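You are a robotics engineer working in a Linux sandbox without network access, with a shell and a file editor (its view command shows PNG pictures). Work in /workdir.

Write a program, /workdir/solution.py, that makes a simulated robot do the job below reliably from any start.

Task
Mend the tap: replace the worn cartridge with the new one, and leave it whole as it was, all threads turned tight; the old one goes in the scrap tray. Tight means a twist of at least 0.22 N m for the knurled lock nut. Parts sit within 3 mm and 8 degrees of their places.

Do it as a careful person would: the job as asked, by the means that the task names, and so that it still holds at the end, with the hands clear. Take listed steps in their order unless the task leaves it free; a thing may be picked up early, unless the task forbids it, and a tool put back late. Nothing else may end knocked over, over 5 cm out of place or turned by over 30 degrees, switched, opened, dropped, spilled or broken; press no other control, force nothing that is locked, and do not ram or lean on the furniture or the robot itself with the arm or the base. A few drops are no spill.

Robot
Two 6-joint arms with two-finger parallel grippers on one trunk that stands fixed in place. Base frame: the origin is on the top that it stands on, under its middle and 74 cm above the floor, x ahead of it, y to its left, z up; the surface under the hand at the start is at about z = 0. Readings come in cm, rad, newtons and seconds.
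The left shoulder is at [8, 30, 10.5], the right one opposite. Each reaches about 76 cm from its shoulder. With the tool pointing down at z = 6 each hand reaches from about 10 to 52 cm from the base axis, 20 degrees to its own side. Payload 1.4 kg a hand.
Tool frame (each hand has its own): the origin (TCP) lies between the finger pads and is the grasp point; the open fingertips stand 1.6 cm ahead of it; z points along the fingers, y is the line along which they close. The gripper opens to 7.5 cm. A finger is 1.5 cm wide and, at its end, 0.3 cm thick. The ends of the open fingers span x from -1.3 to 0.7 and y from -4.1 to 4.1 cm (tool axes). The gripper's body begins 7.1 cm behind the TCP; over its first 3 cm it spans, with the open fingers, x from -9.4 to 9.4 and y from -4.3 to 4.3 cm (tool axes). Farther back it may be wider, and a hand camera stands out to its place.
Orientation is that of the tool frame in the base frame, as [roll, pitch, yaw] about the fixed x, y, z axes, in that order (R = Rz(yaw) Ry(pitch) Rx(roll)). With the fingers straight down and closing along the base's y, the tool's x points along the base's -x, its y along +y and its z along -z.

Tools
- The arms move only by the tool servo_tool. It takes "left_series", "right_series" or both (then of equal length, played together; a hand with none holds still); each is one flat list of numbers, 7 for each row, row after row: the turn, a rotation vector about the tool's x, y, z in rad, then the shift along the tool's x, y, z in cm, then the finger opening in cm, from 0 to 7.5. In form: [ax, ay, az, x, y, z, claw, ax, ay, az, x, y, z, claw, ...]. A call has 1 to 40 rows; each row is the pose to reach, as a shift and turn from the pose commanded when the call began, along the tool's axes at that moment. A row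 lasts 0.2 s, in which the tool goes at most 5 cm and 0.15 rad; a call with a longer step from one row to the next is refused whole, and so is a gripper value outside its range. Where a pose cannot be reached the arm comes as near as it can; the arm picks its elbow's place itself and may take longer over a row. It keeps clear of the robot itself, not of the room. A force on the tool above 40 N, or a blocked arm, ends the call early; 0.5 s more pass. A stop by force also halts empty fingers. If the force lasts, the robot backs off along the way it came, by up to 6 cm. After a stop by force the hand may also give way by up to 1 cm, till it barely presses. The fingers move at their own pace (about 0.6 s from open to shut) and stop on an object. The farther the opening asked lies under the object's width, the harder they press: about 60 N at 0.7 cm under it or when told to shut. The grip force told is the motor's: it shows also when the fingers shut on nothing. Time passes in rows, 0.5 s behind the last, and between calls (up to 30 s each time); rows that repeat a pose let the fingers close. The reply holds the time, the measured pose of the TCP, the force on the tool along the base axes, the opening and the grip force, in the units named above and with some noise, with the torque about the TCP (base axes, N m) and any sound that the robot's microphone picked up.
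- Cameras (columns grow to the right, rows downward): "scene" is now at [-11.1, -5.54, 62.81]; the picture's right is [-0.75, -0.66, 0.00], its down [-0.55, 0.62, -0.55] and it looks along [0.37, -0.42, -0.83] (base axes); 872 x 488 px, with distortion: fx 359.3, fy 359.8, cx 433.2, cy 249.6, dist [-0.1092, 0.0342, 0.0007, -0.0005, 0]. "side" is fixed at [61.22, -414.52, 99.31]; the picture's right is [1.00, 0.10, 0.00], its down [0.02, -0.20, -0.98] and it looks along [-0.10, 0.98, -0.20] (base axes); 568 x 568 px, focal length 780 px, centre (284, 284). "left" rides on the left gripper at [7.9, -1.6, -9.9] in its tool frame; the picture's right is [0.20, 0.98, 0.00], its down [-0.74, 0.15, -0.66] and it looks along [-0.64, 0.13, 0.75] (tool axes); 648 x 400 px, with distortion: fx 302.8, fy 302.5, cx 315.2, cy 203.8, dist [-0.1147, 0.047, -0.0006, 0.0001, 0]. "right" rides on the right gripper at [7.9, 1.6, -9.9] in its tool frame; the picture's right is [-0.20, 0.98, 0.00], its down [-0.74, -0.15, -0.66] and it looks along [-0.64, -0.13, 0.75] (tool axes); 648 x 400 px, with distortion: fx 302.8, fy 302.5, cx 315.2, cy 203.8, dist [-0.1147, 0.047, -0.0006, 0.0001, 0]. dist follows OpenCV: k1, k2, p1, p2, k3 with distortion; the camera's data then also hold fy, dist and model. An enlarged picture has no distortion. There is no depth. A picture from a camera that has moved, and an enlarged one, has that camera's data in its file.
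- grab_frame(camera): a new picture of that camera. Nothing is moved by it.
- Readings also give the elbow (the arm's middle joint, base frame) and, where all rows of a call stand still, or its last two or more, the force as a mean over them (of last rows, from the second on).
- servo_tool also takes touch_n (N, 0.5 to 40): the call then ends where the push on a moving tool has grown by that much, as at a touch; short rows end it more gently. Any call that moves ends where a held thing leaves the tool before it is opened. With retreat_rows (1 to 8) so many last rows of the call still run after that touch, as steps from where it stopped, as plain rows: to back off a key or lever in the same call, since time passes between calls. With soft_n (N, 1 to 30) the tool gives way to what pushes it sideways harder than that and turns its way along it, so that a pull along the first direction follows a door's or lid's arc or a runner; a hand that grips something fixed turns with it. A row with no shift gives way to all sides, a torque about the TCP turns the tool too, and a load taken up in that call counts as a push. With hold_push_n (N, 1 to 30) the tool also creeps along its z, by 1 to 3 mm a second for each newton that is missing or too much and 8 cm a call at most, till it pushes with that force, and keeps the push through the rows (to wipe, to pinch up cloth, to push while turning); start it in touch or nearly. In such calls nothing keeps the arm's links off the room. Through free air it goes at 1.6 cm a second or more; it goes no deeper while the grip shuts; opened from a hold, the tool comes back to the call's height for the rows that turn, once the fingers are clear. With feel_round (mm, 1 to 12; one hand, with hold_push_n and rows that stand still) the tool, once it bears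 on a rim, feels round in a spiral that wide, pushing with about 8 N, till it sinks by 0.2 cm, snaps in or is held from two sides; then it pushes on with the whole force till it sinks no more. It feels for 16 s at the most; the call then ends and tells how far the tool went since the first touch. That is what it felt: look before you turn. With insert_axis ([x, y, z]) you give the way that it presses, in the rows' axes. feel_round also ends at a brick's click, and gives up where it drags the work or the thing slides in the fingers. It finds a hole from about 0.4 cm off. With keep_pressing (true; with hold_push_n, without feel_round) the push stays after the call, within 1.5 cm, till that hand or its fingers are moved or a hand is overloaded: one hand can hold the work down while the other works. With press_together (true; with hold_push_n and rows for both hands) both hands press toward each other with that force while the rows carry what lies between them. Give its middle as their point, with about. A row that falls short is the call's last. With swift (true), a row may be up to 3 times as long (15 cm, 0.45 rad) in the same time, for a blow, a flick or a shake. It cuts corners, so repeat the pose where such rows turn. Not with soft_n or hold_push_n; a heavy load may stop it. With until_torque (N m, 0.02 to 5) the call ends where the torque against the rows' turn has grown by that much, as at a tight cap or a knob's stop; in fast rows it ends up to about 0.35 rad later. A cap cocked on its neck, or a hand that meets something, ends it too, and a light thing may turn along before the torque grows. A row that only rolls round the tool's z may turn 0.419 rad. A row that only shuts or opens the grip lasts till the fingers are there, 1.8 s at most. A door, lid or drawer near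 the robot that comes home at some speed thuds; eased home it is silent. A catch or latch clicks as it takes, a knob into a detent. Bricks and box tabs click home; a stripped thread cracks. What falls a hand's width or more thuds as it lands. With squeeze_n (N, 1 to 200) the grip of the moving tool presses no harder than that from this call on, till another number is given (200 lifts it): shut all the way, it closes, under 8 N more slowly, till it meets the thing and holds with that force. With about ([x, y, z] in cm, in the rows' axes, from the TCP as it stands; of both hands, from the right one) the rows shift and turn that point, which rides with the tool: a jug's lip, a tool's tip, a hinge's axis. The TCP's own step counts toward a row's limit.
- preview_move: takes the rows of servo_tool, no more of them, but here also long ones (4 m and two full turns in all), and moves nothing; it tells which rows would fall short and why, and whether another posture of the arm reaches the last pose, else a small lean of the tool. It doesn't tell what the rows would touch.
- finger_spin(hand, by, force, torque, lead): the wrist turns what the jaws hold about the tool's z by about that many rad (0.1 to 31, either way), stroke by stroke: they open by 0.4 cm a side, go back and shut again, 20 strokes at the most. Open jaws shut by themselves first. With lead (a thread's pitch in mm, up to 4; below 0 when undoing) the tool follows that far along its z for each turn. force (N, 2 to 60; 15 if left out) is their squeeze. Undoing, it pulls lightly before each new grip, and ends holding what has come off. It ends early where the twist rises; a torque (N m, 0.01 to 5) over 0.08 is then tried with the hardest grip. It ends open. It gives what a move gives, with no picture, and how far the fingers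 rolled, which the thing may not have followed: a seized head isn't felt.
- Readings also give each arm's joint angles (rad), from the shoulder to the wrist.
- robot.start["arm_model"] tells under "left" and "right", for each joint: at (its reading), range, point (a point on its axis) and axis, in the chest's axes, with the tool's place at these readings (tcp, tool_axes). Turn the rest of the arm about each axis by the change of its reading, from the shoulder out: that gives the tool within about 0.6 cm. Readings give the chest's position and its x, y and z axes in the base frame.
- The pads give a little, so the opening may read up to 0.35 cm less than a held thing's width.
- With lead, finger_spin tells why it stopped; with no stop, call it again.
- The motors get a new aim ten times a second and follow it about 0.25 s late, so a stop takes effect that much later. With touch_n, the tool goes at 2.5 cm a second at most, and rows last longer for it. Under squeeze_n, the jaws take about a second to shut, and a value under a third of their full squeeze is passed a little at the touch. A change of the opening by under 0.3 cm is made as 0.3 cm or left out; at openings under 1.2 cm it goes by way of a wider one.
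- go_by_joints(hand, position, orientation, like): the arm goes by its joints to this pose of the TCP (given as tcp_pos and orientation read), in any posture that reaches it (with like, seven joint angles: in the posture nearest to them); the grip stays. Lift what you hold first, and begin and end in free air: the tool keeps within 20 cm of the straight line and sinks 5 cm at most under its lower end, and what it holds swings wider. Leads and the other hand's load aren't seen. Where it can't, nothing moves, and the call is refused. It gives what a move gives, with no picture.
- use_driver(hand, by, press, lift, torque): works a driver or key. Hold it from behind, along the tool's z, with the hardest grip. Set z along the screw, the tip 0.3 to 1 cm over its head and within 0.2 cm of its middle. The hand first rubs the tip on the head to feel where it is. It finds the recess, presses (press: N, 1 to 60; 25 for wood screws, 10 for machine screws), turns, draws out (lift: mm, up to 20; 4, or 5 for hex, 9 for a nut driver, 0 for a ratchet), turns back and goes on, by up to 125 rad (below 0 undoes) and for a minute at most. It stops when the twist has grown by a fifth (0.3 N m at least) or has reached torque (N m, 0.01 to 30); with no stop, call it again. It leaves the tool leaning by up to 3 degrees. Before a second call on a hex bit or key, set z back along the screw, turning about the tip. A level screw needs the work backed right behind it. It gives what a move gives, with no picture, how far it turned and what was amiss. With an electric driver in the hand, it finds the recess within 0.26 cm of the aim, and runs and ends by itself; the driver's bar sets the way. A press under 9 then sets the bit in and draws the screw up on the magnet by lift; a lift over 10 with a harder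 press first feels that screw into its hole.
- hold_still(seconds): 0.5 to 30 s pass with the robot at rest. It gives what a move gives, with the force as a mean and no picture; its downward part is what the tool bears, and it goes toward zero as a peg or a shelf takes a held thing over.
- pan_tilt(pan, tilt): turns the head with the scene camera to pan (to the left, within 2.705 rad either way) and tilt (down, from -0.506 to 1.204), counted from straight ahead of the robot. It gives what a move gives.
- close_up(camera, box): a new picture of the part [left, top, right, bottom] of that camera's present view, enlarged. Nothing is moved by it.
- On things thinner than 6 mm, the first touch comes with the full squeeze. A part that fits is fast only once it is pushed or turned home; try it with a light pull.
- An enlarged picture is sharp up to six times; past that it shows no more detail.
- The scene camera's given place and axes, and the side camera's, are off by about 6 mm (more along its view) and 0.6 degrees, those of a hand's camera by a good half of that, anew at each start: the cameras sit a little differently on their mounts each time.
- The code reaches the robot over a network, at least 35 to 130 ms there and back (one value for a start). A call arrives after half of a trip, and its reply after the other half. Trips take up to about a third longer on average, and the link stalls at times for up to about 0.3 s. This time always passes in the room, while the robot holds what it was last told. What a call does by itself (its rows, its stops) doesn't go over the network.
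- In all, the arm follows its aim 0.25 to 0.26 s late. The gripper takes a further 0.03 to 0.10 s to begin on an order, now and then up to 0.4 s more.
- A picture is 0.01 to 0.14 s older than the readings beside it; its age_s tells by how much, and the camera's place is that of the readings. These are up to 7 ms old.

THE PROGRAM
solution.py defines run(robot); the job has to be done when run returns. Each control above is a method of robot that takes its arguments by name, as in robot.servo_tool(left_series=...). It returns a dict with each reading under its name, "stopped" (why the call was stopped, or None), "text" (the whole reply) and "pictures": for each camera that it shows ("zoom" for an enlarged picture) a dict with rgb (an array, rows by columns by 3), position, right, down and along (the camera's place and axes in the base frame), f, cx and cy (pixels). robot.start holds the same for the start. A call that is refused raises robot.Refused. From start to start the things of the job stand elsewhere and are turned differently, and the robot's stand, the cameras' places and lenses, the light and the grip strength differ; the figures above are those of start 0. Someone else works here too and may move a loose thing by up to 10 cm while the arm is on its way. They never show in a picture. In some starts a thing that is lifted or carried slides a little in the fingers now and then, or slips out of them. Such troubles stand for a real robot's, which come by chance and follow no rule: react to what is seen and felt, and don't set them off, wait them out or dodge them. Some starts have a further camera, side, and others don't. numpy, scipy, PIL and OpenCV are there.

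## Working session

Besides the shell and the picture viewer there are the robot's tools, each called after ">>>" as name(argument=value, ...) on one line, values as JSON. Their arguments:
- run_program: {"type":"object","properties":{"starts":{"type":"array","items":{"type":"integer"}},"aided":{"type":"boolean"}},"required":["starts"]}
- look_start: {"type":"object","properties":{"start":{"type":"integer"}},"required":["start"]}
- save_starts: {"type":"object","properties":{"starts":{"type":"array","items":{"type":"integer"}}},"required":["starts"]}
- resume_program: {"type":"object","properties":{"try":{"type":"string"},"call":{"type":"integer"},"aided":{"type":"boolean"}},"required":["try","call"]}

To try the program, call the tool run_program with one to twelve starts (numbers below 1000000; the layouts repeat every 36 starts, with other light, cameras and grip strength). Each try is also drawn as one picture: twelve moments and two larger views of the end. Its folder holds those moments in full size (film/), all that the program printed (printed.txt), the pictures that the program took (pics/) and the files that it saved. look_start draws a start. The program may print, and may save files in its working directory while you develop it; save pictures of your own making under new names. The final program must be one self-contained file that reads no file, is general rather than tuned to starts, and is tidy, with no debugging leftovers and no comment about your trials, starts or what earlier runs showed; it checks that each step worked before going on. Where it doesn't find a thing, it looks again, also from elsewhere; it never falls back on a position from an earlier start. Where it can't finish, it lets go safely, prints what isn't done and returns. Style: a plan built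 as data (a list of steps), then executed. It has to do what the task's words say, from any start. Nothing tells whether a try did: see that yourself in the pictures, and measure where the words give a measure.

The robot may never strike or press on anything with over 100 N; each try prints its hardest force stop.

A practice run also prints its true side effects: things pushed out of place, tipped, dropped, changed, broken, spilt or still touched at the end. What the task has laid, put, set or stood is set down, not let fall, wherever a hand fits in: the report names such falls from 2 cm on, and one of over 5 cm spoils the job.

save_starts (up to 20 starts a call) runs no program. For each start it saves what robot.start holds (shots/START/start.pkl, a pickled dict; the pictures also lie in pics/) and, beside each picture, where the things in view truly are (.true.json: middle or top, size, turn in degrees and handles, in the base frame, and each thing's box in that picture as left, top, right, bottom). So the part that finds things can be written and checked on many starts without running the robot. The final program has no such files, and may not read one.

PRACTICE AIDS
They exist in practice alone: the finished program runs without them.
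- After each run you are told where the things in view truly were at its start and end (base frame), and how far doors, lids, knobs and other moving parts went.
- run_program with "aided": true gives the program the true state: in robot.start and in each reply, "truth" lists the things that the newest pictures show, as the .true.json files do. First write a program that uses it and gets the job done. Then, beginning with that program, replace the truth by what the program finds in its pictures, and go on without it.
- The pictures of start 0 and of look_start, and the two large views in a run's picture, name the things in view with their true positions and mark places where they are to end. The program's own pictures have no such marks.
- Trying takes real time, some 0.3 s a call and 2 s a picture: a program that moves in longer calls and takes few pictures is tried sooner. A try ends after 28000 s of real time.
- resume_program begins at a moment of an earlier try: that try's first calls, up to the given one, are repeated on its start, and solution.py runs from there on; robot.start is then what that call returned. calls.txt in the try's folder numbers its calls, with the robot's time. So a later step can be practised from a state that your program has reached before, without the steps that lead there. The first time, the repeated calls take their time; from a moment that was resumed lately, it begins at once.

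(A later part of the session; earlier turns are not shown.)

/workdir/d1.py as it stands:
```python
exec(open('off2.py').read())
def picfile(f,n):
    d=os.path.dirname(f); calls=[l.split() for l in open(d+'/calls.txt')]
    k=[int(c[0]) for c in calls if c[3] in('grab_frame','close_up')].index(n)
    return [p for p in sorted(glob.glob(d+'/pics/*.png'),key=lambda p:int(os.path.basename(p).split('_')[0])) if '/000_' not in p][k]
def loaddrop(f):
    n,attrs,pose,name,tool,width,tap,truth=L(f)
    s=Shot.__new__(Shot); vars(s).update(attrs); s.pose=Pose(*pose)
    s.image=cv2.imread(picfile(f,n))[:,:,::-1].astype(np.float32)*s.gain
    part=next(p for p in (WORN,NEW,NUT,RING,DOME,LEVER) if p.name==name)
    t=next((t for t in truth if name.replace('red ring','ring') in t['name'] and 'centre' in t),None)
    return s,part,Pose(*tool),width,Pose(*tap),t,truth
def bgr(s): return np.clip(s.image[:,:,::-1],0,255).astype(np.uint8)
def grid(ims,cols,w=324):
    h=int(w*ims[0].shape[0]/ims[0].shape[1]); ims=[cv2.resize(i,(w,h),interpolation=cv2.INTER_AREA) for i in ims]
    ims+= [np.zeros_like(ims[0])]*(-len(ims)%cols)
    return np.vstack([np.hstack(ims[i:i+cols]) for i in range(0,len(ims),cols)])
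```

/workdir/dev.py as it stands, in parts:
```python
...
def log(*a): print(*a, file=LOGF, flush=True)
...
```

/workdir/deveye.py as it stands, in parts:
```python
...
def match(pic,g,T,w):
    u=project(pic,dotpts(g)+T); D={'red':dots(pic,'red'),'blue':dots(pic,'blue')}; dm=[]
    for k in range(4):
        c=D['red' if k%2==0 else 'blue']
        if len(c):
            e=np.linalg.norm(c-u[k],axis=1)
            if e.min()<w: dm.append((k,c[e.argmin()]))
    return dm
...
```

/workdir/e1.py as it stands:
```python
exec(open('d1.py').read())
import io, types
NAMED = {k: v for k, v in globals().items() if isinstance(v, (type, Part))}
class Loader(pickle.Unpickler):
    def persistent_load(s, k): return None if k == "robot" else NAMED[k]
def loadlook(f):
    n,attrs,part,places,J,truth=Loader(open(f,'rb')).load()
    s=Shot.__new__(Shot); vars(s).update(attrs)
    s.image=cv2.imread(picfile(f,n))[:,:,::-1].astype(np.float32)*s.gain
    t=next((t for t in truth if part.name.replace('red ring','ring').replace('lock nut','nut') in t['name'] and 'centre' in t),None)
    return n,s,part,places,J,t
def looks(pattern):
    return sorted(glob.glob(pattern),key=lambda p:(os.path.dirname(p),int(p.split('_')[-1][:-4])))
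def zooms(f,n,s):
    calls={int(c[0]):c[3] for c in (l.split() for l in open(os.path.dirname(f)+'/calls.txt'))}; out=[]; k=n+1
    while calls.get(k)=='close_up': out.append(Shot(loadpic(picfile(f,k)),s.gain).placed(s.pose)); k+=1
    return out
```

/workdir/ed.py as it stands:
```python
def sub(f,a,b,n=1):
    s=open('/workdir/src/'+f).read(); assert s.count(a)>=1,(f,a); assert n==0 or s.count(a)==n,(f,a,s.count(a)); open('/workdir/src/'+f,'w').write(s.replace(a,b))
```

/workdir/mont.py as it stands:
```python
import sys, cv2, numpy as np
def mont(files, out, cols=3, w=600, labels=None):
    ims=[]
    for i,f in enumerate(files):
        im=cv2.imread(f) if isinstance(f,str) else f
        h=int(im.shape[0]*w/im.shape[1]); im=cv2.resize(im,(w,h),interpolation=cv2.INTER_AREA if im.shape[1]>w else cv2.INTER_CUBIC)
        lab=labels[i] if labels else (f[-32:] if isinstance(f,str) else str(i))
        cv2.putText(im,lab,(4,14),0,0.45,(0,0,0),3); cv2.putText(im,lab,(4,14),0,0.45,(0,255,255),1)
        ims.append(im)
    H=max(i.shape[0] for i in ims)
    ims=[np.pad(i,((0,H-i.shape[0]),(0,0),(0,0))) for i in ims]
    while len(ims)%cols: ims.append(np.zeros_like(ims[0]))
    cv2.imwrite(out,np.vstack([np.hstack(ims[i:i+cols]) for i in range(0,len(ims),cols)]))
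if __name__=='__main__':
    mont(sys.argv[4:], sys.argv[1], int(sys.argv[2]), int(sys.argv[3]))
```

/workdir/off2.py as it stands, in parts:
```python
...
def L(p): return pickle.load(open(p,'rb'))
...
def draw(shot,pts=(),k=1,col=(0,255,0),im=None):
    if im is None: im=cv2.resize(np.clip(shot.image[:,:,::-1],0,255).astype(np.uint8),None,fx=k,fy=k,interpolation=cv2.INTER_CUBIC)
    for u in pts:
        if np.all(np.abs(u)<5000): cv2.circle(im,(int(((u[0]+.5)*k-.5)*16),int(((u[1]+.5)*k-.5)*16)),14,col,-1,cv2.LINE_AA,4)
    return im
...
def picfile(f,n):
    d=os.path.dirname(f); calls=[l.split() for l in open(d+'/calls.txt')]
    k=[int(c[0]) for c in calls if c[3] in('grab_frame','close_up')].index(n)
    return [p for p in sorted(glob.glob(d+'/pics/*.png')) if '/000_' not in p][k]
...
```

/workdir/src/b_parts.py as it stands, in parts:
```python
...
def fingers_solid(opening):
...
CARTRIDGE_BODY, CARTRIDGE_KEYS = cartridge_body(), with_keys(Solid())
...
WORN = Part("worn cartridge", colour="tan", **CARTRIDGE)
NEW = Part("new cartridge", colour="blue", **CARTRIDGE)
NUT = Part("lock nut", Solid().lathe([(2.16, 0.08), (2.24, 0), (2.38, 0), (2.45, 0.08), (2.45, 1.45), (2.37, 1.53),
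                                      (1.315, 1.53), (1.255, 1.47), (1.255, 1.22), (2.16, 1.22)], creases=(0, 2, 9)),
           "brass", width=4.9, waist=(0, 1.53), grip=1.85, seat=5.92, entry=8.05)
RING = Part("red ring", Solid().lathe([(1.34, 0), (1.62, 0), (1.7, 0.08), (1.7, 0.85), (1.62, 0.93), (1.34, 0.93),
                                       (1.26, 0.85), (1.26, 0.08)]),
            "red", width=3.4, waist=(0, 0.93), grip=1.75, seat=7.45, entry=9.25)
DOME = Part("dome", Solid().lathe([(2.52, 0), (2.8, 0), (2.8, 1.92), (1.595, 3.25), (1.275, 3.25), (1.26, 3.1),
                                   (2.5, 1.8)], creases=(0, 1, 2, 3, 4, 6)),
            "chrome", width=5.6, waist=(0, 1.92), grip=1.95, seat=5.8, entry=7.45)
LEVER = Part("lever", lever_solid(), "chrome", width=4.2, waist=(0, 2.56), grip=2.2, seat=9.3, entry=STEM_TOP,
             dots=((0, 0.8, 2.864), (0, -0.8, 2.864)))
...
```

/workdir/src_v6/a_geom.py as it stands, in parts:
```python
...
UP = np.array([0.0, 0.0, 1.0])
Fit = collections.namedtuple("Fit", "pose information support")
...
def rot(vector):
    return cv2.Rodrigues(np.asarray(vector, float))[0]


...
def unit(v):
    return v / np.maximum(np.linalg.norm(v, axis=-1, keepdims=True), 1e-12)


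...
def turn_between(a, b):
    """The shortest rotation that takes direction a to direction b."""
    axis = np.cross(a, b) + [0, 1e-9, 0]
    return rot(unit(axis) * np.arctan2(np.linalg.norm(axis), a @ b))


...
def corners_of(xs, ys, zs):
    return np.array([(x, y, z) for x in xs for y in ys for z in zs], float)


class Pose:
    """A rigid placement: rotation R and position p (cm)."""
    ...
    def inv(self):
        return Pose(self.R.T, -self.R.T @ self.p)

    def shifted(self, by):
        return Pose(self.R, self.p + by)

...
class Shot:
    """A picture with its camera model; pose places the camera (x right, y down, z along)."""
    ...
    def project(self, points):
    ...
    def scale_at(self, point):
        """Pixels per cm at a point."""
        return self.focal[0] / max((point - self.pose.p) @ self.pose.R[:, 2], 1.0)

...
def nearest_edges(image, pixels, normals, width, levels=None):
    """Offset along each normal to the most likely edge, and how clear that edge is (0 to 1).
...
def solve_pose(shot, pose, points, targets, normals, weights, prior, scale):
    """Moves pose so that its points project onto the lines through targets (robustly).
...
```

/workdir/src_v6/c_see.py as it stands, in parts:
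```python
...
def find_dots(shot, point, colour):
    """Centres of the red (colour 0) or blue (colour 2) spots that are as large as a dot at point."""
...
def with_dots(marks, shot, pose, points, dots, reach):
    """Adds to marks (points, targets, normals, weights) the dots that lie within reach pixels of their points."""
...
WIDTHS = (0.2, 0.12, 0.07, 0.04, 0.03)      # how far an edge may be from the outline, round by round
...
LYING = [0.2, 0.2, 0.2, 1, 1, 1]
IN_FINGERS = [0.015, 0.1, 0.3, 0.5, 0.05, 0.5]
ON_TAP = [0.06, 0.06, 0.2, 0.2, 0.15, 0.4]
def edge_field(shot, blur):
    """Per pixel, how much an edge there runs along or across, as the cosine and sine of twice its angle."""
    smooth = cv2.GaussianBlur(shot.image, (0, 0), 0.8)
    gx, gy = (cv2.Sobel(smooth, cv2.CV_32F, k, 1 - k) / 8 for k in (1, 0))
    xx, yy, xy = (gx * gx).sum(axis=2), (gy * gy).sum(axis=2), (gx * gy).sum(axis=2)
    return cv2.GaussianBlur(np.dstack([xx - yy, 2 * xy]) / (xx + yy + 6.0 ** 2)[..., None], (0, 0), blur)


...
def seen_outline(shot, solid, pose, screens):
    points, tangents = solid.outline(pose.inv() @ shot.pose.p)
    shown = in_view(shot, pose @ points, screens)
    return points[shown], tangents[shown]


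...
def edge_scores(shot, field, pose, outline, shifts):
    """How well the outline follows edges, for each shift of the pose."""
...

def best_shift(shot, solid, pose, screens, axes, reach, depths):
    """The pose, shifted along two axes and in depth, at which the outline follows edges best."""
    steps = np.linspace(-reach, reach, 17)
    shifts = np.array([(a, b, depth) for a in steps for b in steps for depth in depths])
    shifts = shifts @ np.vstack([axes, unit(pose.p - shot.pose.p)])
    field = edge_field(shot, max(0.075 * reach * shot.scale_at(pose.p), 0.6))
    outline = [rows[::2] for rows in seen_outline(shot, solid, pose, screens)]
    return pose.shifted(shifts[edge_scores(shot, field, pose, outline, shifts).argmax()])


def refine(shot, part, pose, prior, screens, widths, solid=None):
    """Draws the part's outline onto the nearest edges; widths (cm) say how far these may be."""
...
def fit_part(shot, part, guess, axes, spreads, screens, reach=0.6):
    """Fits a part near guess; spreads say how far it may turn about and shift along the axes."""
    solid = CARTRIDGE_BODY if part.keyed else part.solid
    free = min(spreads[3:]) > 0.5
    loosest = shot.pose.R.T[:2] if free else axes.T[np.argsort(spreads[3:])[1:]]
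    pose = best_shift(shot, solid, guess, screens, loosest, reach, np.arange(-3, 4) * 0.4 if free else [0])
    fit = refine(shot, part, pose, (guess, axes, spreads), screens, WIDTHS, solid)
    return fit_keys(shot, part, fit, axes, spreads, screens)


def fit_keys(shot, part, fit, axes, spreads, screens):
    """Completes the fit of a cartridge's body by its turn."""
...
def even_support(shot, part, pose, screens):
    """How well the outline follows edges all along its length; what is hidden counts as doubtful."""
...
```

View /workdir/v.png

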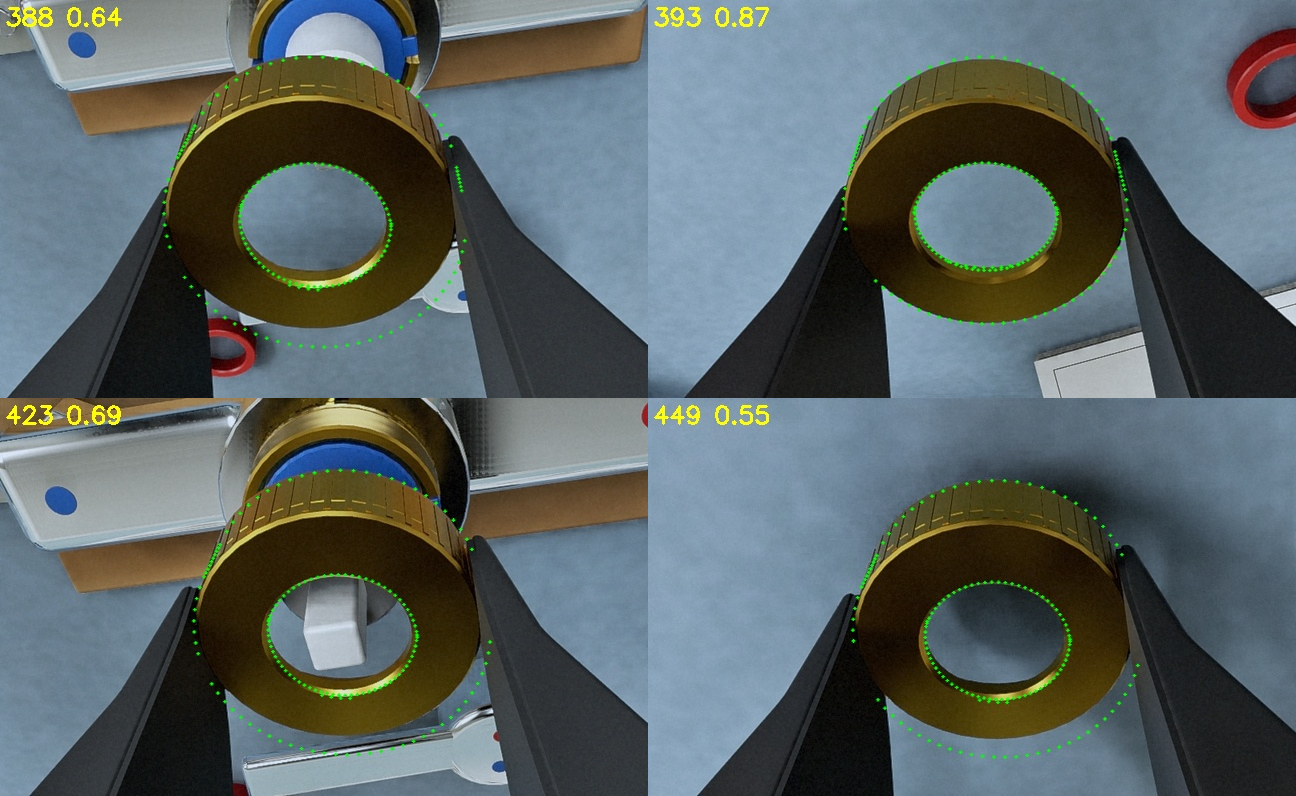

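```bash
cd /workdir && cat off2.py; cat > h1.py <<'E'
exec(open('e1.py').read())
import re
def cases(pattern, name=None):
    for f in sorted(glob.glob(pattern)):
        n,attrs,pose,pname,guess,axes,spreads,tool,width,ref,ns,reach=L(f)
        if list(spreads)!=IN_FINGERS or (name and pname!=name): continue
        part=next(p for p in (WORN,NEW,NUT,RING,DOME,LEVER) if p.name==pname)
        s=Shot.__new__(Shot); vars(s).update(attrs); s.pose=Pose(*pose)
        s.image=cv2.imread(picfile(f,n))[:,:,::-1].astype(np.float32)*s.gain
        yield f,n,s,part,Pose(*guess),axes,Pose(*tool),width
E
python3 - <<'E'
import re,glob,collections,numpy as np
# best support per in-hand fit in logs
res=collections.defaultdict(list)
for f in glob.glob('/workdir/runs/04[01]_*/log.txt'):
    best={}
    for l in open(f):
        m=re.match(r'\s+fit#(\d+) (.*) sup ([\d.]+) tap.*\| tool \[\s*(\S+)\s+(\S+)\s+(\S+?)\s*\]',l)
        if m and abs(float(m[5]))<0.3 and abs(float(m[4]))<1:
            z=float(m[6]); nm=m[2]
            g={'lock nut':1.85,'red ring':1.75,'dome':1.95,'lever':2.2}.get(nm,5.35)
            if abs(z-g)<0.7: best[(m[1],nm)]=max(best.get((m[1],nm),0),float(m[3]))
    for (n,nm),s in best.items(): res[nm].append(s)
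for nm,s in res.items(): print(nm,len(s),np.percentile(s,[0,2,5,10,25,50,90]).round(2))
E
```

```text
import sys, pickle, glob, json, os
import numpy as np, cv2
np.set_printoptions(precision=3,suppress=True,linewidth=200)
for _f in sorted(glob.glob('/workdir/src/*.py')): exec(compile(open(_f).read(),_f,'exec'))
from mont import mont
def L(p): return pickle.load(open(p,'rb'))
def loadpic(path):
    j=json.load(open(path.replace('.png','.json'))); p={k:(np.array(v) if isinstance(v,list) else v) for k,v in j.items()}
    p['rgb']=cv2.imread(path)[:,:,::-1].copy(); return p
def draw(shot,pts=(),k=1,col=(0,255,0),im=None):
    if im is None: im=cv2.resize(np.clip(shot.image[:,:,::-1],0,255).astype(np.uint8),None,fx=k,fy=k,interpolation=cv2.INTER_CUBIC)
    for u in pts:
        if np.all(np.abs(u)<5000): cv2.circle(im,(int(((u[0]+.5)*k-.5)*16),int(((u[1]+.5)*k-.5)*16)),14,col,-1,cv2.LINE_AA,4)
    return im
COL=[(200,0,0),(0,140,0),(0,0,220),(0,160,220),(180,0,180),(160,160,0),(0,0,0),(120,120,255)]
def plot(series,title='',ylim=None,w=480,h=300,line=False):
    im=np.full((h,w,3),255,np.uint8); X=np.concatenate([s[0] for s in series]);Y=np.concatenate([s[1] for s in series])
    x0,x1=X.min(),X.max()+1e-9; y0,y1=ylim or (Y.min(),Y.max()+1e-9)
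    f=lambda x,y:(int(40+(x-x0)/(x1-x0)*(w-50)),int(h-20-(y-y0)/(y1-y0)*(h-40)))
    for y in np.linspace(y0,y1,5): cv2.line(im,f(x0,y),f(x1,y),(210,210,210)); cv2.putText(im,f'{y:.3g}',(0,f(x0,y)[1]+4),0,.4,(0,0,0))
    for x in np.linspace(x0,x1,5): cv2.line(im,f(x,y0),f(x,y1),(210,210,210)); cv2.putText(im,f'{x:.3g}',(f(x,y0)[0]-14,h-4),0,.4,(0,0,0))
    for i,s in enumerate(series):
        c=COL[(s[2] if len(s)>2 else i)%8]; P=[f(x,np.clip(y,y0,y1)) for x,y in zip(s[0],s[1])]
        for p in P: cv2.circle(im,p,2,c,-1)
        if line: cv2.polylines(im,[np.array(P)],False,c)
    cv2.putText(im,title,(w//2,14),0,.5,(0,0,0)); return im
def picfile(f,n):
    d=os.path.dirname(f); calls=[l.split() for l in open(d+'/calls.txt')]
    k=[int(c[0]) for c in calls if c[3] in('grab_frame','close_up')].index(n)
    return [p for p in sorted(glob.glob(d+'/pics/*.png')) if '/000_' not in p][k]
def loadfit(f):
    n,attrs,pose,name,guess,axes,spreads,tool,width,tap,ns,reach=L(f)
    s=Shot.__new__(Shot); vars(s).update(attrs); s.pose=Pose(*pose)
    if isinstance(n,int): s.image=cv2.imread(picfile(f,n))[:,:,::-1].astype(np.float32)*s.gain
    else: s.image=n.astype(np.float32)
    part=next(p for p in (WORN,NEW,NUT,RING,DOME,LEVER) if p.name==name)
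    return s,part,Pose(*guess),axes,spreads,[(Pose(*tool),fingers_solid(width))],Pose(*tap),reach
lever 80 [0.69 0.72 0.73 0.74 0.76 0.81 0.88]
red ring 75 [0.76 0.88 0.91 0.92 0.95 0.97 0.98]
lock nut 122 [0.55 0.58 0.61 0.64 0.71 0.85 0.92]
worn cartridge 51 [0.22 0.24 0.6  0.66 0.72 0.75 0.89]
new cartridge 44 [0.72 0.73 0.75 0.8  0.87 0.89 0.94]
dome 78 [0.24 0.42 0.74 0.76 0.81 0.84 0.87]
```

```bash
cd /workdir && cat > h2.py <<'E'
exec(open('h1.py').read())
import multiprocessing as mp
cv2.setNumThreads(1)
refine0=refine
def refine_thin(shot, part, pose, prior, screens, widths, solid=None):
    dots = [find_dots(shot, pose @ point, colour) for point, colour in zip(part.dots, (0, 2))]
    for width in np.maximum(np.array(widths) * shot.scale_at(pose.p), 0.9):
        points, tangents = seen_outline(shot, solid or part.solid, pose, screens)
        if len(points) < 20:
            return Fit(pose, np.eye(6), 0.0)
        pixels, normals = shot.normals(pose @ points, tangents @ pose.R.T)
        offsets, clear = nearest_edges(shot.image, pixels, normals, width)
        marks = points, pixels + offsets[:, None] * normals, normals, clear
        marks = with_dots(marks, shot, pose, part.dots, dots, 5 * width)
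        pose, information, miss = solve_pose(shot, pose, *marks, prior, width / 2)
    return Fit(pose, information, np.average(np.minimum(marks[3], 1) * (np.abs(miss) < width), weights=np.maximum(marks[3] / 3, 1)))
def one(c):
    f,n,s,part,guess,axes,tool,width=c
    screens=[(tool,fingers_solid(width))]
    loc=tool.inv()@guess; across=np.array([0,1.,0])
    turn=turn_between(loc.R[:,2],-UP)@loc.R; pinch=loc@part.pinch
    axes=tool.R@np.column_stack([np.cross(across,-UP),across,-UP])
    out=[]
    g=lambda pitch,dz=0,dx=0: tool@Pose(rot(pitch*across)@turn,pinch+[dx,0,dz])@Pose(p=-part.pinch)
    def desc(fit):
        l=tool.inv()@fit.pose
        return np.r_[fit.support,even_support(s,part,fit.pose,screens),(l@part.pinch)[[0,2]],np.degrees(l.R[0,2])]
    fits=[fit_part(s,part,g(p),axes,IN_FINGERS,screens,0.7) for p in (0,0.15,-0.15,0.35,-0.35)]
    first=next((x for x in fits if x.support>0.7),max(fits,key=lambda x:x.support))
    # exhaustive reference
    ex=[refine(s,part,g(p,dz,dx),(g(0),axes,IN_FINGERS),screens,(0.1,0.06,0.04,0.03)) for p in (0,) for dz in np.arange(-.45,.46,.15) for dx in np.arange(-.45,.46,.15)]
    ref=max(ex,key=lambda x:x.support)
    return f,desc(first),desc(ref)
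if __name__=='__main__':
    C=[c for c in cases('runs/04[01]_*/fit_*.pkl','lock nut') if -(c[6].inv()@c[4]).R[2,2]>0.9]
    print(len(C))
    with mp.Pool(8) as p: R=p.map(one,C)
    pickle.dump(R,open('h2.pkl','wb'))
    bad=0
    for f,a,b in R:
        if np.abs(a[2:4]-b[2:4]).max()>0.06 or abs(a[4]-b[4])>2.5: bad+=1; print(f[5:],a.round(2),b.round(2))
    print(bad,len(R))
E
nproc; time python3 h2.py
```

```text
2
111Traceback (most recent call last):
  File "/workdir/h2.py", line 37, in <module>
    with mp.Pool(8) as p: R=p.map(one,C)
                            ~~~~~^^^^^^^
    return self._map_async(func, iterable, mapstar, chunksize).get()
           ~~~~~~~~~~~~~~~~~~~~~~~~~~~~~~~~~~~~~~~~~~~~~~~~~~~~~~~^^
    raise self._value
    put(task)
    ~~~^^^^^^
    self._send_bytes(_ForkingPickler.dumps(obj))
                     ~~~~~~~~~~~~~~~~~~~~~^^^^^
    cls(buf, protocol).dump(obj)
    ~~~~~~~~~~~~~~~~~~~~~~~^^^^^
AttributeError: Can't get local object 'Solid.lathe.<locals>.inside'

real	0m2.554s
user	0m2.063s
sys	0m0.375s
```

```bash
cd /workdir && sed -i 's/with mp.Pool(8) as p: R=p.map(one,C)/R=[one(c) for c in C]/' h2.py && time python3 h2.py
```

```text
111
040_start1086/fit_198.pkl [ 0.89  0.79 -0.21  1.36  0.81] [ 0.9   0.87 -0.25  1.42  0.7 ]
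040_start1093/fit_119.pkl [ 0.8   0.79 -0.15  1.19  0.94] [ 0.84  0.86 -0.1   1.13  0.94]
040_start1099/fit_185.pkl [ 0.74  0.6  -0.19  0.77  0.74] [ 0.76  0.77 -0.26  0.87  0.79]
040_start1099/fit_194.pkl [ 0.77  0.65 -0.17  0.79  1.67] [ 0.82  0.8  -0.23  0.83  0.61]
041_start1120/fit_245.pkl [0.95 0.88 0.08 1.09 0.4 ] [0.96 0.89 0.05 1.15 1.31]
041_start1130/fit_388.pkl [0.64 0.57 0.4  0.39 7.26] [0.71 0.37 0.4  0.67 1.29]
041_start1130/fit_418.pkl [0.64 0.56 0.08 0.54 6.98] [0.77 0.55 0.03 0.88 0.94]
041_start1130/fit_423.pkl [0.68 0.63 0.06 0.57 7.64] [0.71 0.49 0.15 0.57 4.05]
041_start1130/fit_428.pkl [0.62 0.25 0.18 0.72 0.15] [0.68 0.33 0.11 0.8  0.79]
041_start1130/fit_449.pkl [0.6  0.49 0.09 0.54 7.79] [0.69 0.42 0.08 0.85 1.33]
041_start1130/fit_453.pkl [0.57 0.27 0.19 0.7  0.29] [0.66 0.4  0.15 0.57 4.7 ]
041_start1130/fit_478.pkl [0.65 0.57 0.06 0.48 6.99] [0.67 0.5  0.06 0.77 0.17]
041_start1130/fit_483.pkl [0.6  0.21 0.17 0.63 0.59] [0.73 0.21 0.05 0.77 1.35]
041_start1130/fit_508.pkl [0.67 0.59 0.08 0.46 7.27] [0.64 0.54 0.05 0.79 0.66]
041_start1130/fit_513.pkl [0.52 0.48 0.08 0.51 6.4 ] [0.66 0.35 0.14 0.5  4.95]
041_start1130/fit_534.pkl [0.57 0.45 0.23 0.87 0.13] [0.73 0.42 0.17 0.94 1.47]
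041_start1130/fit_538.pkl [0.64 0.55 0.17 0.61 7.31] [0.78 0.3  0.18 0.89 1.08]
041_start1130/fit_543.pkl [0.73 0.65 0.14 0.67 8.31] [0.75 0.41 0.3  0.57 4.01]
041_start1130/fit_548.pkl [0.58 0.51 0.19 0.61 6.84] [0.63 0.19 0.32 0.54 4.95]
041_start1130/fit_569.pkl [0.59 0.5  0.09 0.82 5.3 ] [0.76 0.32 0.24 0.79 1.19]
041_start1130/fit_573.pkl [0.7  0.62 0.21 0.52 6.89] [0.74 0.66 0.17 0.69 3.85]
041_start1130/fit_578.pkl [0.59 0.53 0.2  0.57 5.97] [0.66 0.37 0.28 0.55 4.09]
041_start1130/fit_629.pkl [ 0.57  0.52 -0.04  0.86  6.16] [0.73 0.35 0.12 0.81 1.9 ]
041_start1130/fit_638.pkl [0.57 0.5  0.09 0.56 7.44] [0.7  0.18 0.32 0.38 5.18]
041_start1130/fit_659.pkl [0.63 0.56 0.04 0.97 0.93] [0.72 0.26 0.11 0.86 2.05]
041_start1130/fit_663.pkl [0.64 0.56 0.04 0.64 8.37] [0.73 0.65 0.01 0.81 4.45]
041_start1130/fit_668.pkl [0.57 0.52 0.1  0.61 6.55] [0.66 0.4  0.09 0.71 4.9 ]
041_start1130/fit_728.pkl [0.67 0.6  0.23 0.63 8.65] [0.67 0.62 0.27 0.87 0.7 ]
28 111
real	1m37.943s
user	1m36.003s
sys	0m2.116s
```

```bash
cd /workdir && cat > h3.py <<'E'
exec(open('h1.py').read())
ims=[]
for c in cases('runs/041_start1130/fit_[45][1238][38].pkl','lock nut'):
    f,n,s,part,guess,axes,tool,width=c
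    screens=[(tool,fingers_solid(width))]
    loc=tool.inv()@guess; across=np.array([0,1.,0])
    turn=turn_between(loc.R[:,2],-UP)@loc.R; pinch=loc@part.pinch
    axes=tool.R@np.column_stack([np.cross(across,-UP),across,-UP])
    g=lambda pitch,dz=0,dx=0,dy=0: tool@Pose(rot(pitch*across)@turn,pinch+[dx,dy,dz])@Pose(p=-part.pinch)
    ex=[refine(s,part,g(0,dz,dx,dy),(g(0),axes,[0.05,0.1,0.3,0.5,0.3,0.5]),screens,(0.1,0.06,0.04,0.03)) for dz in np.arange(-.45,.46,.15) for dx in np.arange(-.3,.31,.15) for dy in (-0.1,0)]
    ref=max(ex,key=lambda x:even_support(s,part,x.pose,screens)); l=tool.inv()@ref.pose
    print(n,round(ref.support,2),round(even_support(s,part,ref.pose,screens),2),l.p,np.degrees(l.R[:2,2]),width,(tool.inv()@s.pose).p)
    ims.append(draw(s,s.project(ref.pose@seen_outline(s,part.solid,ref.pose,screens)[0])))
cv2.imwrite('v.png',grid(ims[:4],2,648))
E
python3 h3.py; grep -E "dq" runs/041_start1130/log.txt | tail -2 | cut -c1-250;  grep -E "dq" runs/041_start1127/log.txt | tail -1 | cut -c1-250
```

```text
418 0.88 0.9 [-0.119 -0.1    1.821] [ 1.022 -0.191] 4.82 [ 7.269  1.859 -9.086]
423 0.88 0.86 [-0.113 -0.101  1.825] [ 1.434 -0.001] 4.82 [ 7.269  1.859 -9.086]
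428 0.88 0.88 [-0.095 -0.102  1.812] [1.076 0.134] 4.76 [ 7.269  1.859 -9.086]
483 0.87 0.89 [-0.151 -0.11   1.775] [1.338 0.369] 4.73 [ 7.269  1.859 -9.086]
513 0.88 0.89 [-0.088 -0.118  1.714] [1.379 0.602] 4.7 [ 7.269  1.859 -9.086]
538 0.75 0.85 [-0.023 -0.118  1.909] [1.171 0.511] 4.73 [ 7.269  1.859 -9.086]
   see#12 True [0.25 0.04 0.25] [ 0.   -0.51 -0.08] dq [ 1.05  1.12  0.62 -0.73 -0.68 -2.45] [ 0.83 -0.19 -0.42] [ 7.62  1.8  -9.95]
   see#14 True [-0.18  0.19 -0.16] [0.13 0.3  0.  ] dq [ 1.24  0.76  0.9  -0.59 -0.82 -2.26] [ 1.11 -0.21 -0.47] [ 7.61  1.8  -9.94]
   see#442 True [0.74 0.06 0.23] [-0.02 -0.12  0.05] dq [ 0.18  0.08  0.31  0.79  0.77 -0.37] [ 1.8   0.12 -0.11] [ 8.   -1.93 -9.43]
```

View /workdir/v.png

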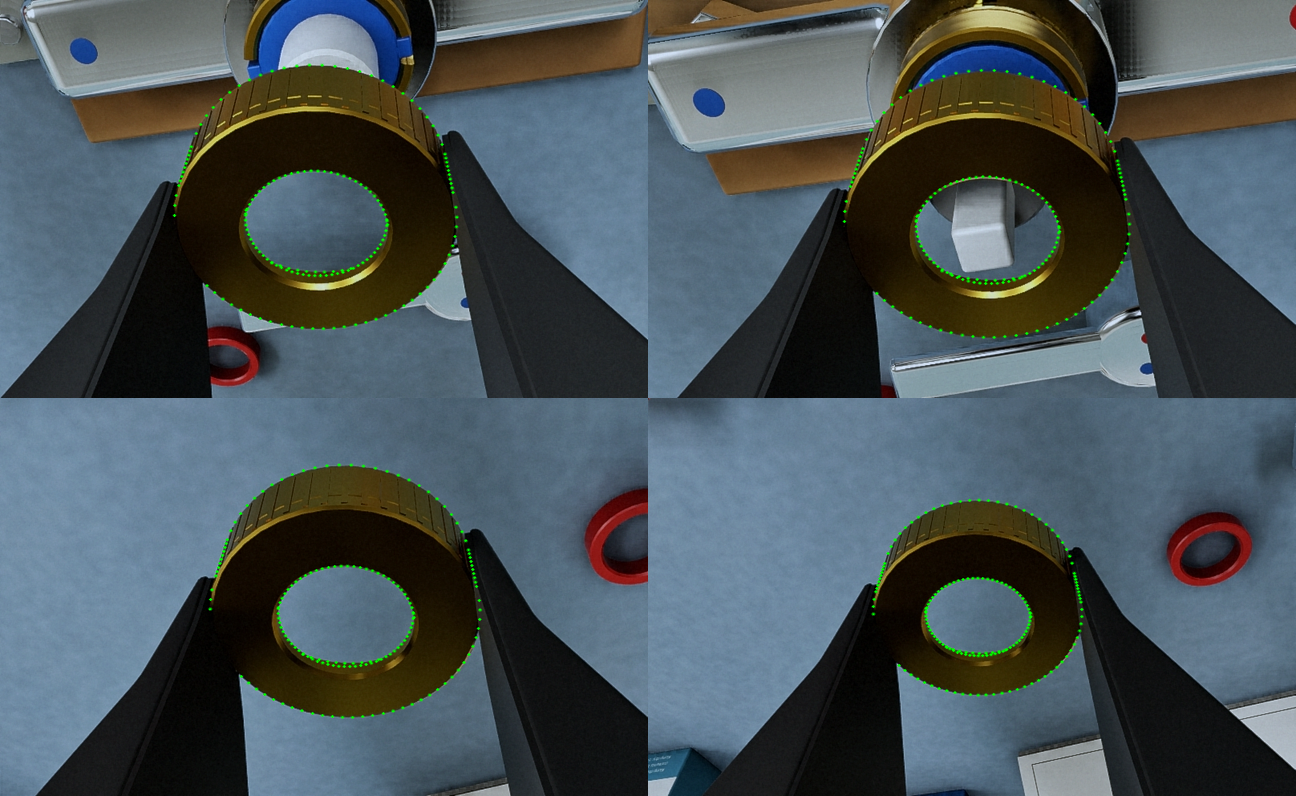

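```bash
cd /workdir && cp -r src src_v7 && python3 - <<'E'
from ed import sub
sub('c_see.py','''def best_shift(shot, solid, pose, screens, axes, reach, depths):
    """The pose, shifted along two axes and in depth, at which the outline follows edges best."""
    steps = np.linspace(-reach, reach, 17)
    shifts = np.array([(a, b, depth) for a in steps for b in steps for depth in depths])
    shifts = shifts @ np.vstack([axes, unit(pose.p - shot.pose.p)])
''','''def best_shift(shot, solid, pose, screens, ways, reach, depths):
    """The pose, shifted within reach along two ways and by a depth along the third, whose outline follows edges best."""
    steps = np.linspace(-reach, reach, 17)
    shifts = corners_of(steps, steps, depths) @ ways
''')
sub('c_see.py','''    free = min(spreads[3:]) > 0.5
    loosest = shot.pose.R.T[:2] if free else axes.T[np.argsort(spreads[3:])[1:]]
    pose = best_shift(shot, solid, guess, screens, loosest, reach, np.arange(-3, 4) * 0.4 if free else [0])
''','''    if min(spreads[3:]) > 0.5:
        ways, depths = np.vstack([shot.pose.R.T[:2], unit(guess.p - shot.pose.p)]), 0.4 * np.arange(-3, 4)
    else:
        ways, depths = axes.T[np.argsort(spreads[3:])[::-1]], 0.07 * np.arange(-2, 3)
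    pose = best_shift(shot, solid, guess, screens, ways, reach, depths)
''')
E
cat > h4.py <<'E'
exec(open('h1.py').read())
import time
def fit_old(shot, part, guess, axes, spreads, screens, reach=0.6):
    solid = CARTRIDGE_BODY if part.keyed else part.solid
    pose = best_shift(shot, solid, guess, screens, axes.T[np.argsort(spreads[3:])[::-1]], reach, [0])
    fit = refine(shot, part, pose, (guess, axes, spreads), screens, WIDTHS, solid)
    return fit_keys(shot, part, fit, axes, spreads, screens)
def one(c):
    f,n,s,part,guess,axes,tool,width=c
    screens=[(tool,fingers_solid(width))]
    loc=tool.inv()@guess; across=np.array([0,1.,0])
    turn=turn_between(loc.R[:,2],-UP)@loc.R; pinch=loc@part.pinch
    axes=tool.R@np.column_stack([np.cross(across,-UP),across,-UP])
    g=lambda pitch: tool@Pose(rot(pitch*across)@turn,pinch)@Pose(p=-part.pinch)
    def desc(fit):
        l=tool.inv()@fit.pose
        return np.r_[fit.support,even_support(s,part,fit.pose,screens),(l@part.pinch),np.degrees(l.R[0,2])]
    out=[]
    for fn,sp in ((fit_old,IN_FINGERS),(fit_part,IN_FINGERS),(fit_part,[0.02,0.1,0.3,0.5,0.1,0.5])):
        fits=[]
        for p in (0,0.15,-0.15,0.35,-0.35):
            fits.append(fn(s,part,g(p),axes,sp,screens,0.7))
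            if fits[-1].support>0.7: break
        out.append(desc(max(fits,key=lambda x:x.support)))
    return f,part.name,np.array(out)
R=[one(c) for c in cases(sys.argv[1]) if -(c[6].inv()@c[4]).R[2,2]>0.9]
pickle.dump(R,open(sys.argv[2],'wb'))
E
export OMP_NUM_THREADS=1 OPENBLAS_NUM_THREADS=1; (python3 h4.py 'runs/040_*/fit_*.pkl' h4a.pkl &  python3 h4.py 'runs/041_*/fit_*.pkl' h4b.pkl; wait); cat > h5.py <<'E'
import pickle,numpy as np
np.set_printoptions(precision=2,suppress=True,linewidth=200)
R=pickle.load(open('h4a.pkl','rb'))+pickle.load(open('h4b.pkl','rb'))
for nm in sorted({r[1] for r in R}):
    A=np.array([r[2] for r in R if r[1]==nm]); print(nm,len(A))
    for k in range(A.shape[1]): print('   sup',np.percentile(A[:,k,0],[0,5,25,50]),'even',np.percentile(A[:,k,1],[0,5,25,50]),'y',np.percentile(A[:,k,3],[0,50,100]),'|pitch|>5',(np.abs(A[:,k,5])>5).sum())
E
python3 h5.py
```

```text
dome 72
   sup [0.72 0.75 0.81 0.84] even [0.72 0.73 0.78 0.81] y [-0.05 -0.    0.02] |pitch|>5 0
   sup [0.72 0.75 0.81 0.84] even [0.72 0.73 0.78 0.81] y [-0.05 -0.    0.02] |pitch|>5 0
   sup [0.72 0.74 0.81 0.84] even [0.71 0.72 0.79 0.81] y [-0.05 -0.    0.02] |pitch|>5 0
lever 68
   sup [0.69 0.71 0.75 0.79] even [0.49 0.5  0.53 0.57] y [-0.12 -0.01  0.03] |pitch|>5 1
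   sup [0.67 0.7  0.74 0.79] even [0.48 0.5  0.53 0.57] y [-0.13 -0.01  0.04] |pitch|>5 1
   sup [0.67 0.69 0.75 0.79] even [0.44 0.49 0.53 0.57] y [-0.2  -0.01  0.05] |pitch|>5 1
lock nut 111
   sup [0.52 0.57 0.66 0.84] even [0.2  0.32 0.57 0.79] y [-0.06 -0.    0.03] |pitch|>5 19
   sup [0.44 0.53 0.62 0.84] even [0.22 0.37 0.52 0.79] y [-0.07 -0.01  0.03] |pitch|>5 0
   sup [0.69 0.74 0.8  0.86] even [0.42 0.55 0.73 0.82] y [-0.13 -0.01  0.03] |pitch|>5 2
new cartridge 44
   sup [0.72 0.75 0.87 0.89] even [0.65 0.68 0.77 0.79] y [-0.11 -0.    0.02] |pitch|>5 2
   sup [0.72 0.75 0.87 0.89] even [0.65 0.68 0.77 0.79] y [-0.11 -0.    0.02] |pitch|>5 2
   sup [0.71 0.74 0.87 0.89] even [0.65 0.67 0.77 0.79] y [-0.11 -0.    0.02] |pitch|>5 2
red ring 73
   sup [0.72 0.89 0.95 0.97] even [0.38 0.79 0.87 0.89] y [-0.07 -0.    0.02] |pitch|>5 2
   sup [0.72 0.89 0.95 0.97] even [0.52 0.79 0.87 0.89] y [-0.07 -0.    0.02] |pitch|>5 2
   sup [0.72 0.92 0.96 0.97] even [0.64 0.84 0.88 0.89] y [-0.13 -0.01  0.02] |pitch|>5 2
worn cartridge 52
   sup [0.21 0.55 0.71 0.75] even [0.14 0.5  0.65 0.69] y [-0.11 -0.    0.02] |pitch|>5 1
   sup [0.24 0.65 0.71 0.75] even [0.17 0.61 0.66 0.69] y [-0.1  -0.    0.02] |pitch|>5 2
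   sup [0.24 0.65 0.71 0.75] even [0.19 0.6  0.66 0.69] y [-0.11 -0.    0.02] |pitch|>5 2
```

```bash
cd /workdir && python3 - <<'E'
import pickle,numpy as np
np.set_printoptions(precision=2,suppress=True,linewidth=200)
R=pickle.load(open('h4a.pkl','rb'))+pickle.load(open('h4b.pkl','rb'))
for f,nm,A in R:
    if (nm=='lock nut' and (A[2,1]<0.62 or abs(A[2,5])>3)) or (nm!='lock nut' and (np.abs(A[2,2:5]-A[0,2:5]).max()>0.06 or abs(A[2,5])>5)): print(f[5:],nm,A[0],A[2])
E
```

```text
040_start1093/fit_368.pkl lever [ 0.75  0.53 -0.16 -0.02  0.84  2.75] [ 0.67  0.51 -0.09 -0.03  0.9  -1.69]
040_start1093/fit_386.pkl lever [ 0.76  0.55 -0.18 -0.02  0.86  2.95] [ 0.7   0.48 -0.16 -0.02  0.95 -0.3 ]
040_start1099/fit_025.pkl lever [ 0.78  0.57 -0.07 -0.04  0.89  1.27] [ 0.77  0.55 -0.08 -0.05  0.97 -0.85]
040_start1099/fit_065.pkl red ring [ 0.98  0.9   0.1  -0.03  1.19  0.92] [ 0.97  0.9   0.05 -0.04  1.27  0.8 ]
040_start1099/fit_261.pkl red ring [ 0.9   0.84  0.01 -0.03  1.21  0.42] [ 0.92  0.85 -0.04 -0.04  1.28  0.33]
040_start1099/fit_265.pkl red ring [ 0.96  0.77  0.06 -0.02  1.13  0.77] [ 0.97  0.89 -0.06 -0.04  1.31  0.45]
040_start1099/fit_270.pkl red ring [ 0.88  0.77  0.01 -0.03  1.24  1.68] [ 0.97  0.88 -0.06 -0.04  1.33  0.75]
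041_start1119/fit_208.pkl worn cartridge [ 0.26  0.21 -1.41 -0.01  1.04  7.8 ] [ 0.24  0.23 -0.6  -0.07  1.19 19.27]
041_start1119/fit_213.pkl worn cartridge [ 0.21  0.14 -0.05 -0.02  1.86  2.61] [  0.26   0.19  -0.93  -0.09   1.24 -10.52]
041_start1119/fit_548.pkl lever [  0.77   0.62  -0.09  -0.01   0.76 -19.92] [  0.78   0.63  -0.09  -0.01   0.75 -20.17]
041_start1120/fit_551.pkl lever [ 0.89  0.63  0.13 -0.01  0.89  0.66] [ 0.89  0.63  0.11 -0.02  0.97 -0.84]
041_start1126/fit_159.pkl red ring [ 0.72  0.65  0.02 -0.01  1.27  8.02] [ 0.72  0.64  0.   -0.01  1.28  7.85]
041_start1126/fit_163.pkl red ring [ 0.98  0.87 -0.   -0.01  1.3   8.43] [ 0.98  0.88 -0.   -0.01  1.3   8.41]
041_start1127/fit_159.pkl new cartridge [ 0.87  0.77  0.04 -0.01  1.27 -7.55] [ 0.87  0.78  0.04 -0.01  1.27 -7.56]
041_start1127/fit_163.pkl new cartridge [ 0.88  0.78  0.07 -0.01  1.23 -7.38] [ 0.88  0.78  0.07 -0.01  1.23 -7.38]
041_start1130/fit_028.pkl lever [ 0.75  0.53  0.37 -0.12  0.77 -1.73] [ 0.9   0.66  0.21 -0.2   0.88  0.63]
041_start1130/fit_116.pkl red ring [ 0.8   0.38  0.29 -0.07  0.94  1.59] [ 0.92  0.9   0.08 -0.13  1.23  1.11]
041_start1130/fit_264.pkl worn cartridge [ 0.54  0.47  0.07 -0.11  1.1  -0.81] [ 0.67  0.6   0.12 -0.1   1.31  0.97]
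041_start1130/fit_267.pkl worn cartridge [ 0.56  0.53  0.14 -0.1   1.   -0.49] [ 0.71  0.66  0.14 -0.11  1.29  0.99]
041_start1130/fit_393.pkl lock nut [0.6  0.53 0.42 0.   0.37 6.66] [ 0.89  0.6   0.35 -0.08  0.75  1.26]
041_start1130/fit_449.pkl lock nut [0.6  0.49 0.09 0.   0.54 7.79] [ 0.77  0.6  -0.02 -0.08  0.98  1.73]
041_start1130/fit_453.pkl lock nut [ 0.57  0.27  0.19 -0.02  0.7   0.29] [ 0.74  0.47  0.02 -0.08  0.91  1.43]
041_start1130/fit_474.pkl lock nut [ 0.57  0.46  0.09 -0.03  0.75  0.66] [ 0.79  0.6  -0.07 -0.09  0.94  1.9 ]
041_start1130/fit_478.pkl lock nut [0.65 0.57 0.06 0.   0.48 6.99] [ 0.77  0.57 -0.02 -0.07  0.87  1.11]
041_start1130/fit_504.pkl lock nut [ 0.65  0.47  0.11 -0.04  0.74  0.94] [ 0.72  0.59 -0.   -0.09  0.88  1.68]
041_start1130/fit_508.pkl lock nut [ 0.67  0.59  0.08 -0.    0.46  7.27] [ 0.83  0.62 -0.   -0.09  0.85  1.4 ]
041_start1130/fit_513.pkl lock nut [ 0.52  0.48  0.08 -0.02  0.51  6.4 ] [ 0.84  0.42  0.04 -0.08  0.8   1.65]
041_start1130/fit_538.pkl lock nut [0.64 0.55 0.17 0.   0.61 7.31] [ 0.77  0.45  0.16 -0.06  0.92  0.82]
041_start1130/fit_543.pkl lock nut [0.73 0.65 0.14 0.01 0.67 8.31] [ 0.69  0.63  0.14 -0.07  0.79  5.68]
041_start1130/fit_573.pkl lock nut [ 0.7   0.62  0.21 -0.    0.52  6.89] [ 0.77  0.61  0.16 -0.08  0.88  0.84]
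041_start1130/fit_629.pkl lock nut [ 0.57  0.52 -0.04 -0.05  0.86  6.16] [ 0.81  0.58  0.01 -0.1   0.94  1.68]
041_start1130/fit_638.pkl lock nut [ 0.57  0.5   0.09 -0.    0.56  7.44] [ 0.85  0.53  0.05 -0.09  0.89  1.62]
041_start1130/fit_663.pkl lock nut [ 0.64  0.56  0.04 -0.    0.64  8.37] [ 0.82  0.51  0.01 -0.08  0.98  1.65]
041_start1130/fit_728.pkl lock nut [0.67 0.6  0.23 0.   0.63 8.65] [ 0.71  0.45  0.29 -0.05  0.88  1.28]
041_start1130/fit_746.pkl lock nut [ 0.7   0.61  0.32 -0.    0.88  4.86] [ 0.88  0.87  0.05 -0.11  1.24  8.95]
```

```bash
cd /workdir && python3 - <<'E'
from ed import sub
sub('c_see.py','IN_FINGERS = [0.015, 0.1, 0.3, 0.5, 0.05, 0.5]','IN_FINGERS = [0.02, 0.1, 0.3, 0.5, 0.1, 0.5]')
E
sed -i 's/if list(spreads)!=IN_FINGERS or/if list(spreads)[1:4]!=IN_FINGERS[1:4] or/' h1.py
python3 - <<'E'
s=open('/workdir/h4.py').read()
s=s.replace("def one(c):",'''bs0=best_shift
def bs1(shot, solid, pose, screens, ways, reach, depths):
    steps = np.linspace(-reach, reach, 17)
    shifts = corners_of(steps, steps, depths) @ ways
    field = edge_field(shot, max(0.075 * reach * shot.scale_at(pose.p), 0.6))
    points, tangents = seen_outline(shot, solid, pose, screens)
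    apart = np.unique(np.round(points / 0.3), axis=0, return_index=True)[1]
    return pose.shifted(shifts[edge_scores(shot, field, pose, (points[apart], tangents[apart]), shifts).argmax()])
def fit_a(*a):
    global best_shift; best_shift=bs0; return fit_part(*a)
def fit_b(*a):
    global best_shift; best_shift=bs1; return fit_part(*a)
def fit_c(shot, part, guess, axes, spreads, screens, reach):
    solid = CARTRIDGE_BODY if part.keyed else part.solid
    ways, depths = axes.T[np.argsort(spreads[3:])[::-1]], 0.07 * np.arange(-2, 3)
    pose = bs1(shot, solid, guess, screens, ways, reach, depths)
    fit = max((refine(shot, part, pose, (guess, axes, spreads), screens, w, solid) for w in (WIDTHS,WIDTHS[2:])),key=lambda f:f.support)
    return fit_keys(shot, part, fit, axes, spreads, screens)
def one(c):''')
s=s.replace("((fit_old,IN_FINGERS),(fit_part,IN_FINGERS),(fit_part,[0.02,0.1,0.3,0.5,0.1,0.5]))","((fit_a,IN_FINGERS),(fit_b,IN_FINGERS),(fit_c,IN_FINGERS))")
open('/workdir/h4.py','w').write(s)
E
export OMP_NUM_THREADS=1 OPENBLAS_NUM_THREADS=1; (python3 h4.py 'runs/040_*/fit_*.pkl' h4a.pkl &  python3 h4.py 'runs/041_*/fit_*.pkl' h4b.pkl; wait); python3 h5.py
```

```text
dome 72
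   sup [0.72 0.74 0.81 0.84] even [0.71 0.72 0.79 0.81] y [-0.05 -0.    0.02] |pitch|>5 0
   sup [0.72 0.74 0.81 0.84] even [0.71 0.72 0.79 0.81] y [-0.05 -0.    0.02] |pitch|>5 0
   sup [0.72 0.75 0.82 0.84] even [0.71 0.73 0.78 0.81] y [-0.05 -0.    0.02] |pitch|>5 0
lever 68
   sup [0.67 0.69 0.75 0.79] even [0.44 0.49 0.53 0.57] y [-0.2  -0.01  0.05] |pitch|>5 1
   sup [0.65 0.7  0.76 0.8 ] even [0.46 0.49 0.54 0.58] y [-0.2  -0.02  0.05] |pitch|>5 1
   sup [0.66 0.7  0.77 0.81] even [0.44 0.48 0.54 0.58] y [-0.2  -0.01  0.05] |pitch|>5 1
lock nut 111
   sup [0.69 0.74 0.8  0.86] even [0.42 0.55 0.73 0.82] y [-0.13 -0.01  0.03] |pitch|>5 2
   sup [0.58 0.72 0.8  0.86] even [0.34 0.58 0.73 0.82] y [-0.13 -0.01  0.03] |pitch|>5 1
   sup [0.64 0.74 0.81 0.86] even [0.42 0.55 0.75 0.82] y [-0.13 -0.01  0.03] |pitch|>5 1
new cartridge 44
   sup [0.71 0.74 0.87 0.89] even [0.65 0.67 0.77 0.79] y [-0.11 -0.    0.02] |pitch|>5 2
   sup [0.71 0.75 0.87 0.89] even [0.63 0.67 0.77 0.79] y [-0.11 -0.    0.02] |pitch|>5 2
   sup [0.71 0.74 0.87 0.89] even [0.63 0.68 0.77 0.79] y [-0.11 -0.    0.02] |pitch|>5 2
red ring 73
   sup [0.72 0.92 0.96 0.97] even [0.64 0.84 0.88 0.89] y [-0.13 -0.01  0.02] |pitch|>5 2
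   sup [0.72 0.92 0.96 0.97] even [0.64 0.84 0.88 0.89] y [-0.13 -0.01  0.02] |pitch|>5 2
   sup [0.72 0.92 0.96 0.97] even [0.64 0.84 0.88 0.89] y [-0.12 -0.01  0.02] |pitch|>5 2
worn cartridge 52
   sup [0.24 0.65 0.71 0.75] even [0.19 0.6  0.66 0.69] y [-0.11 -0.    0.02] |pitch|>5 2
   sup [0.24 0.65 0.71 0.75] even [0.16 0.6  0.67 0.69] y [-0.11 -0.    0.02] |pitch|>5 1
   sup [0.24 0.65 0.71 0.75] even [0.16 0.6  0.66 0.68] y [-0.11 -0.    0.02] |pitch|>5 1
```

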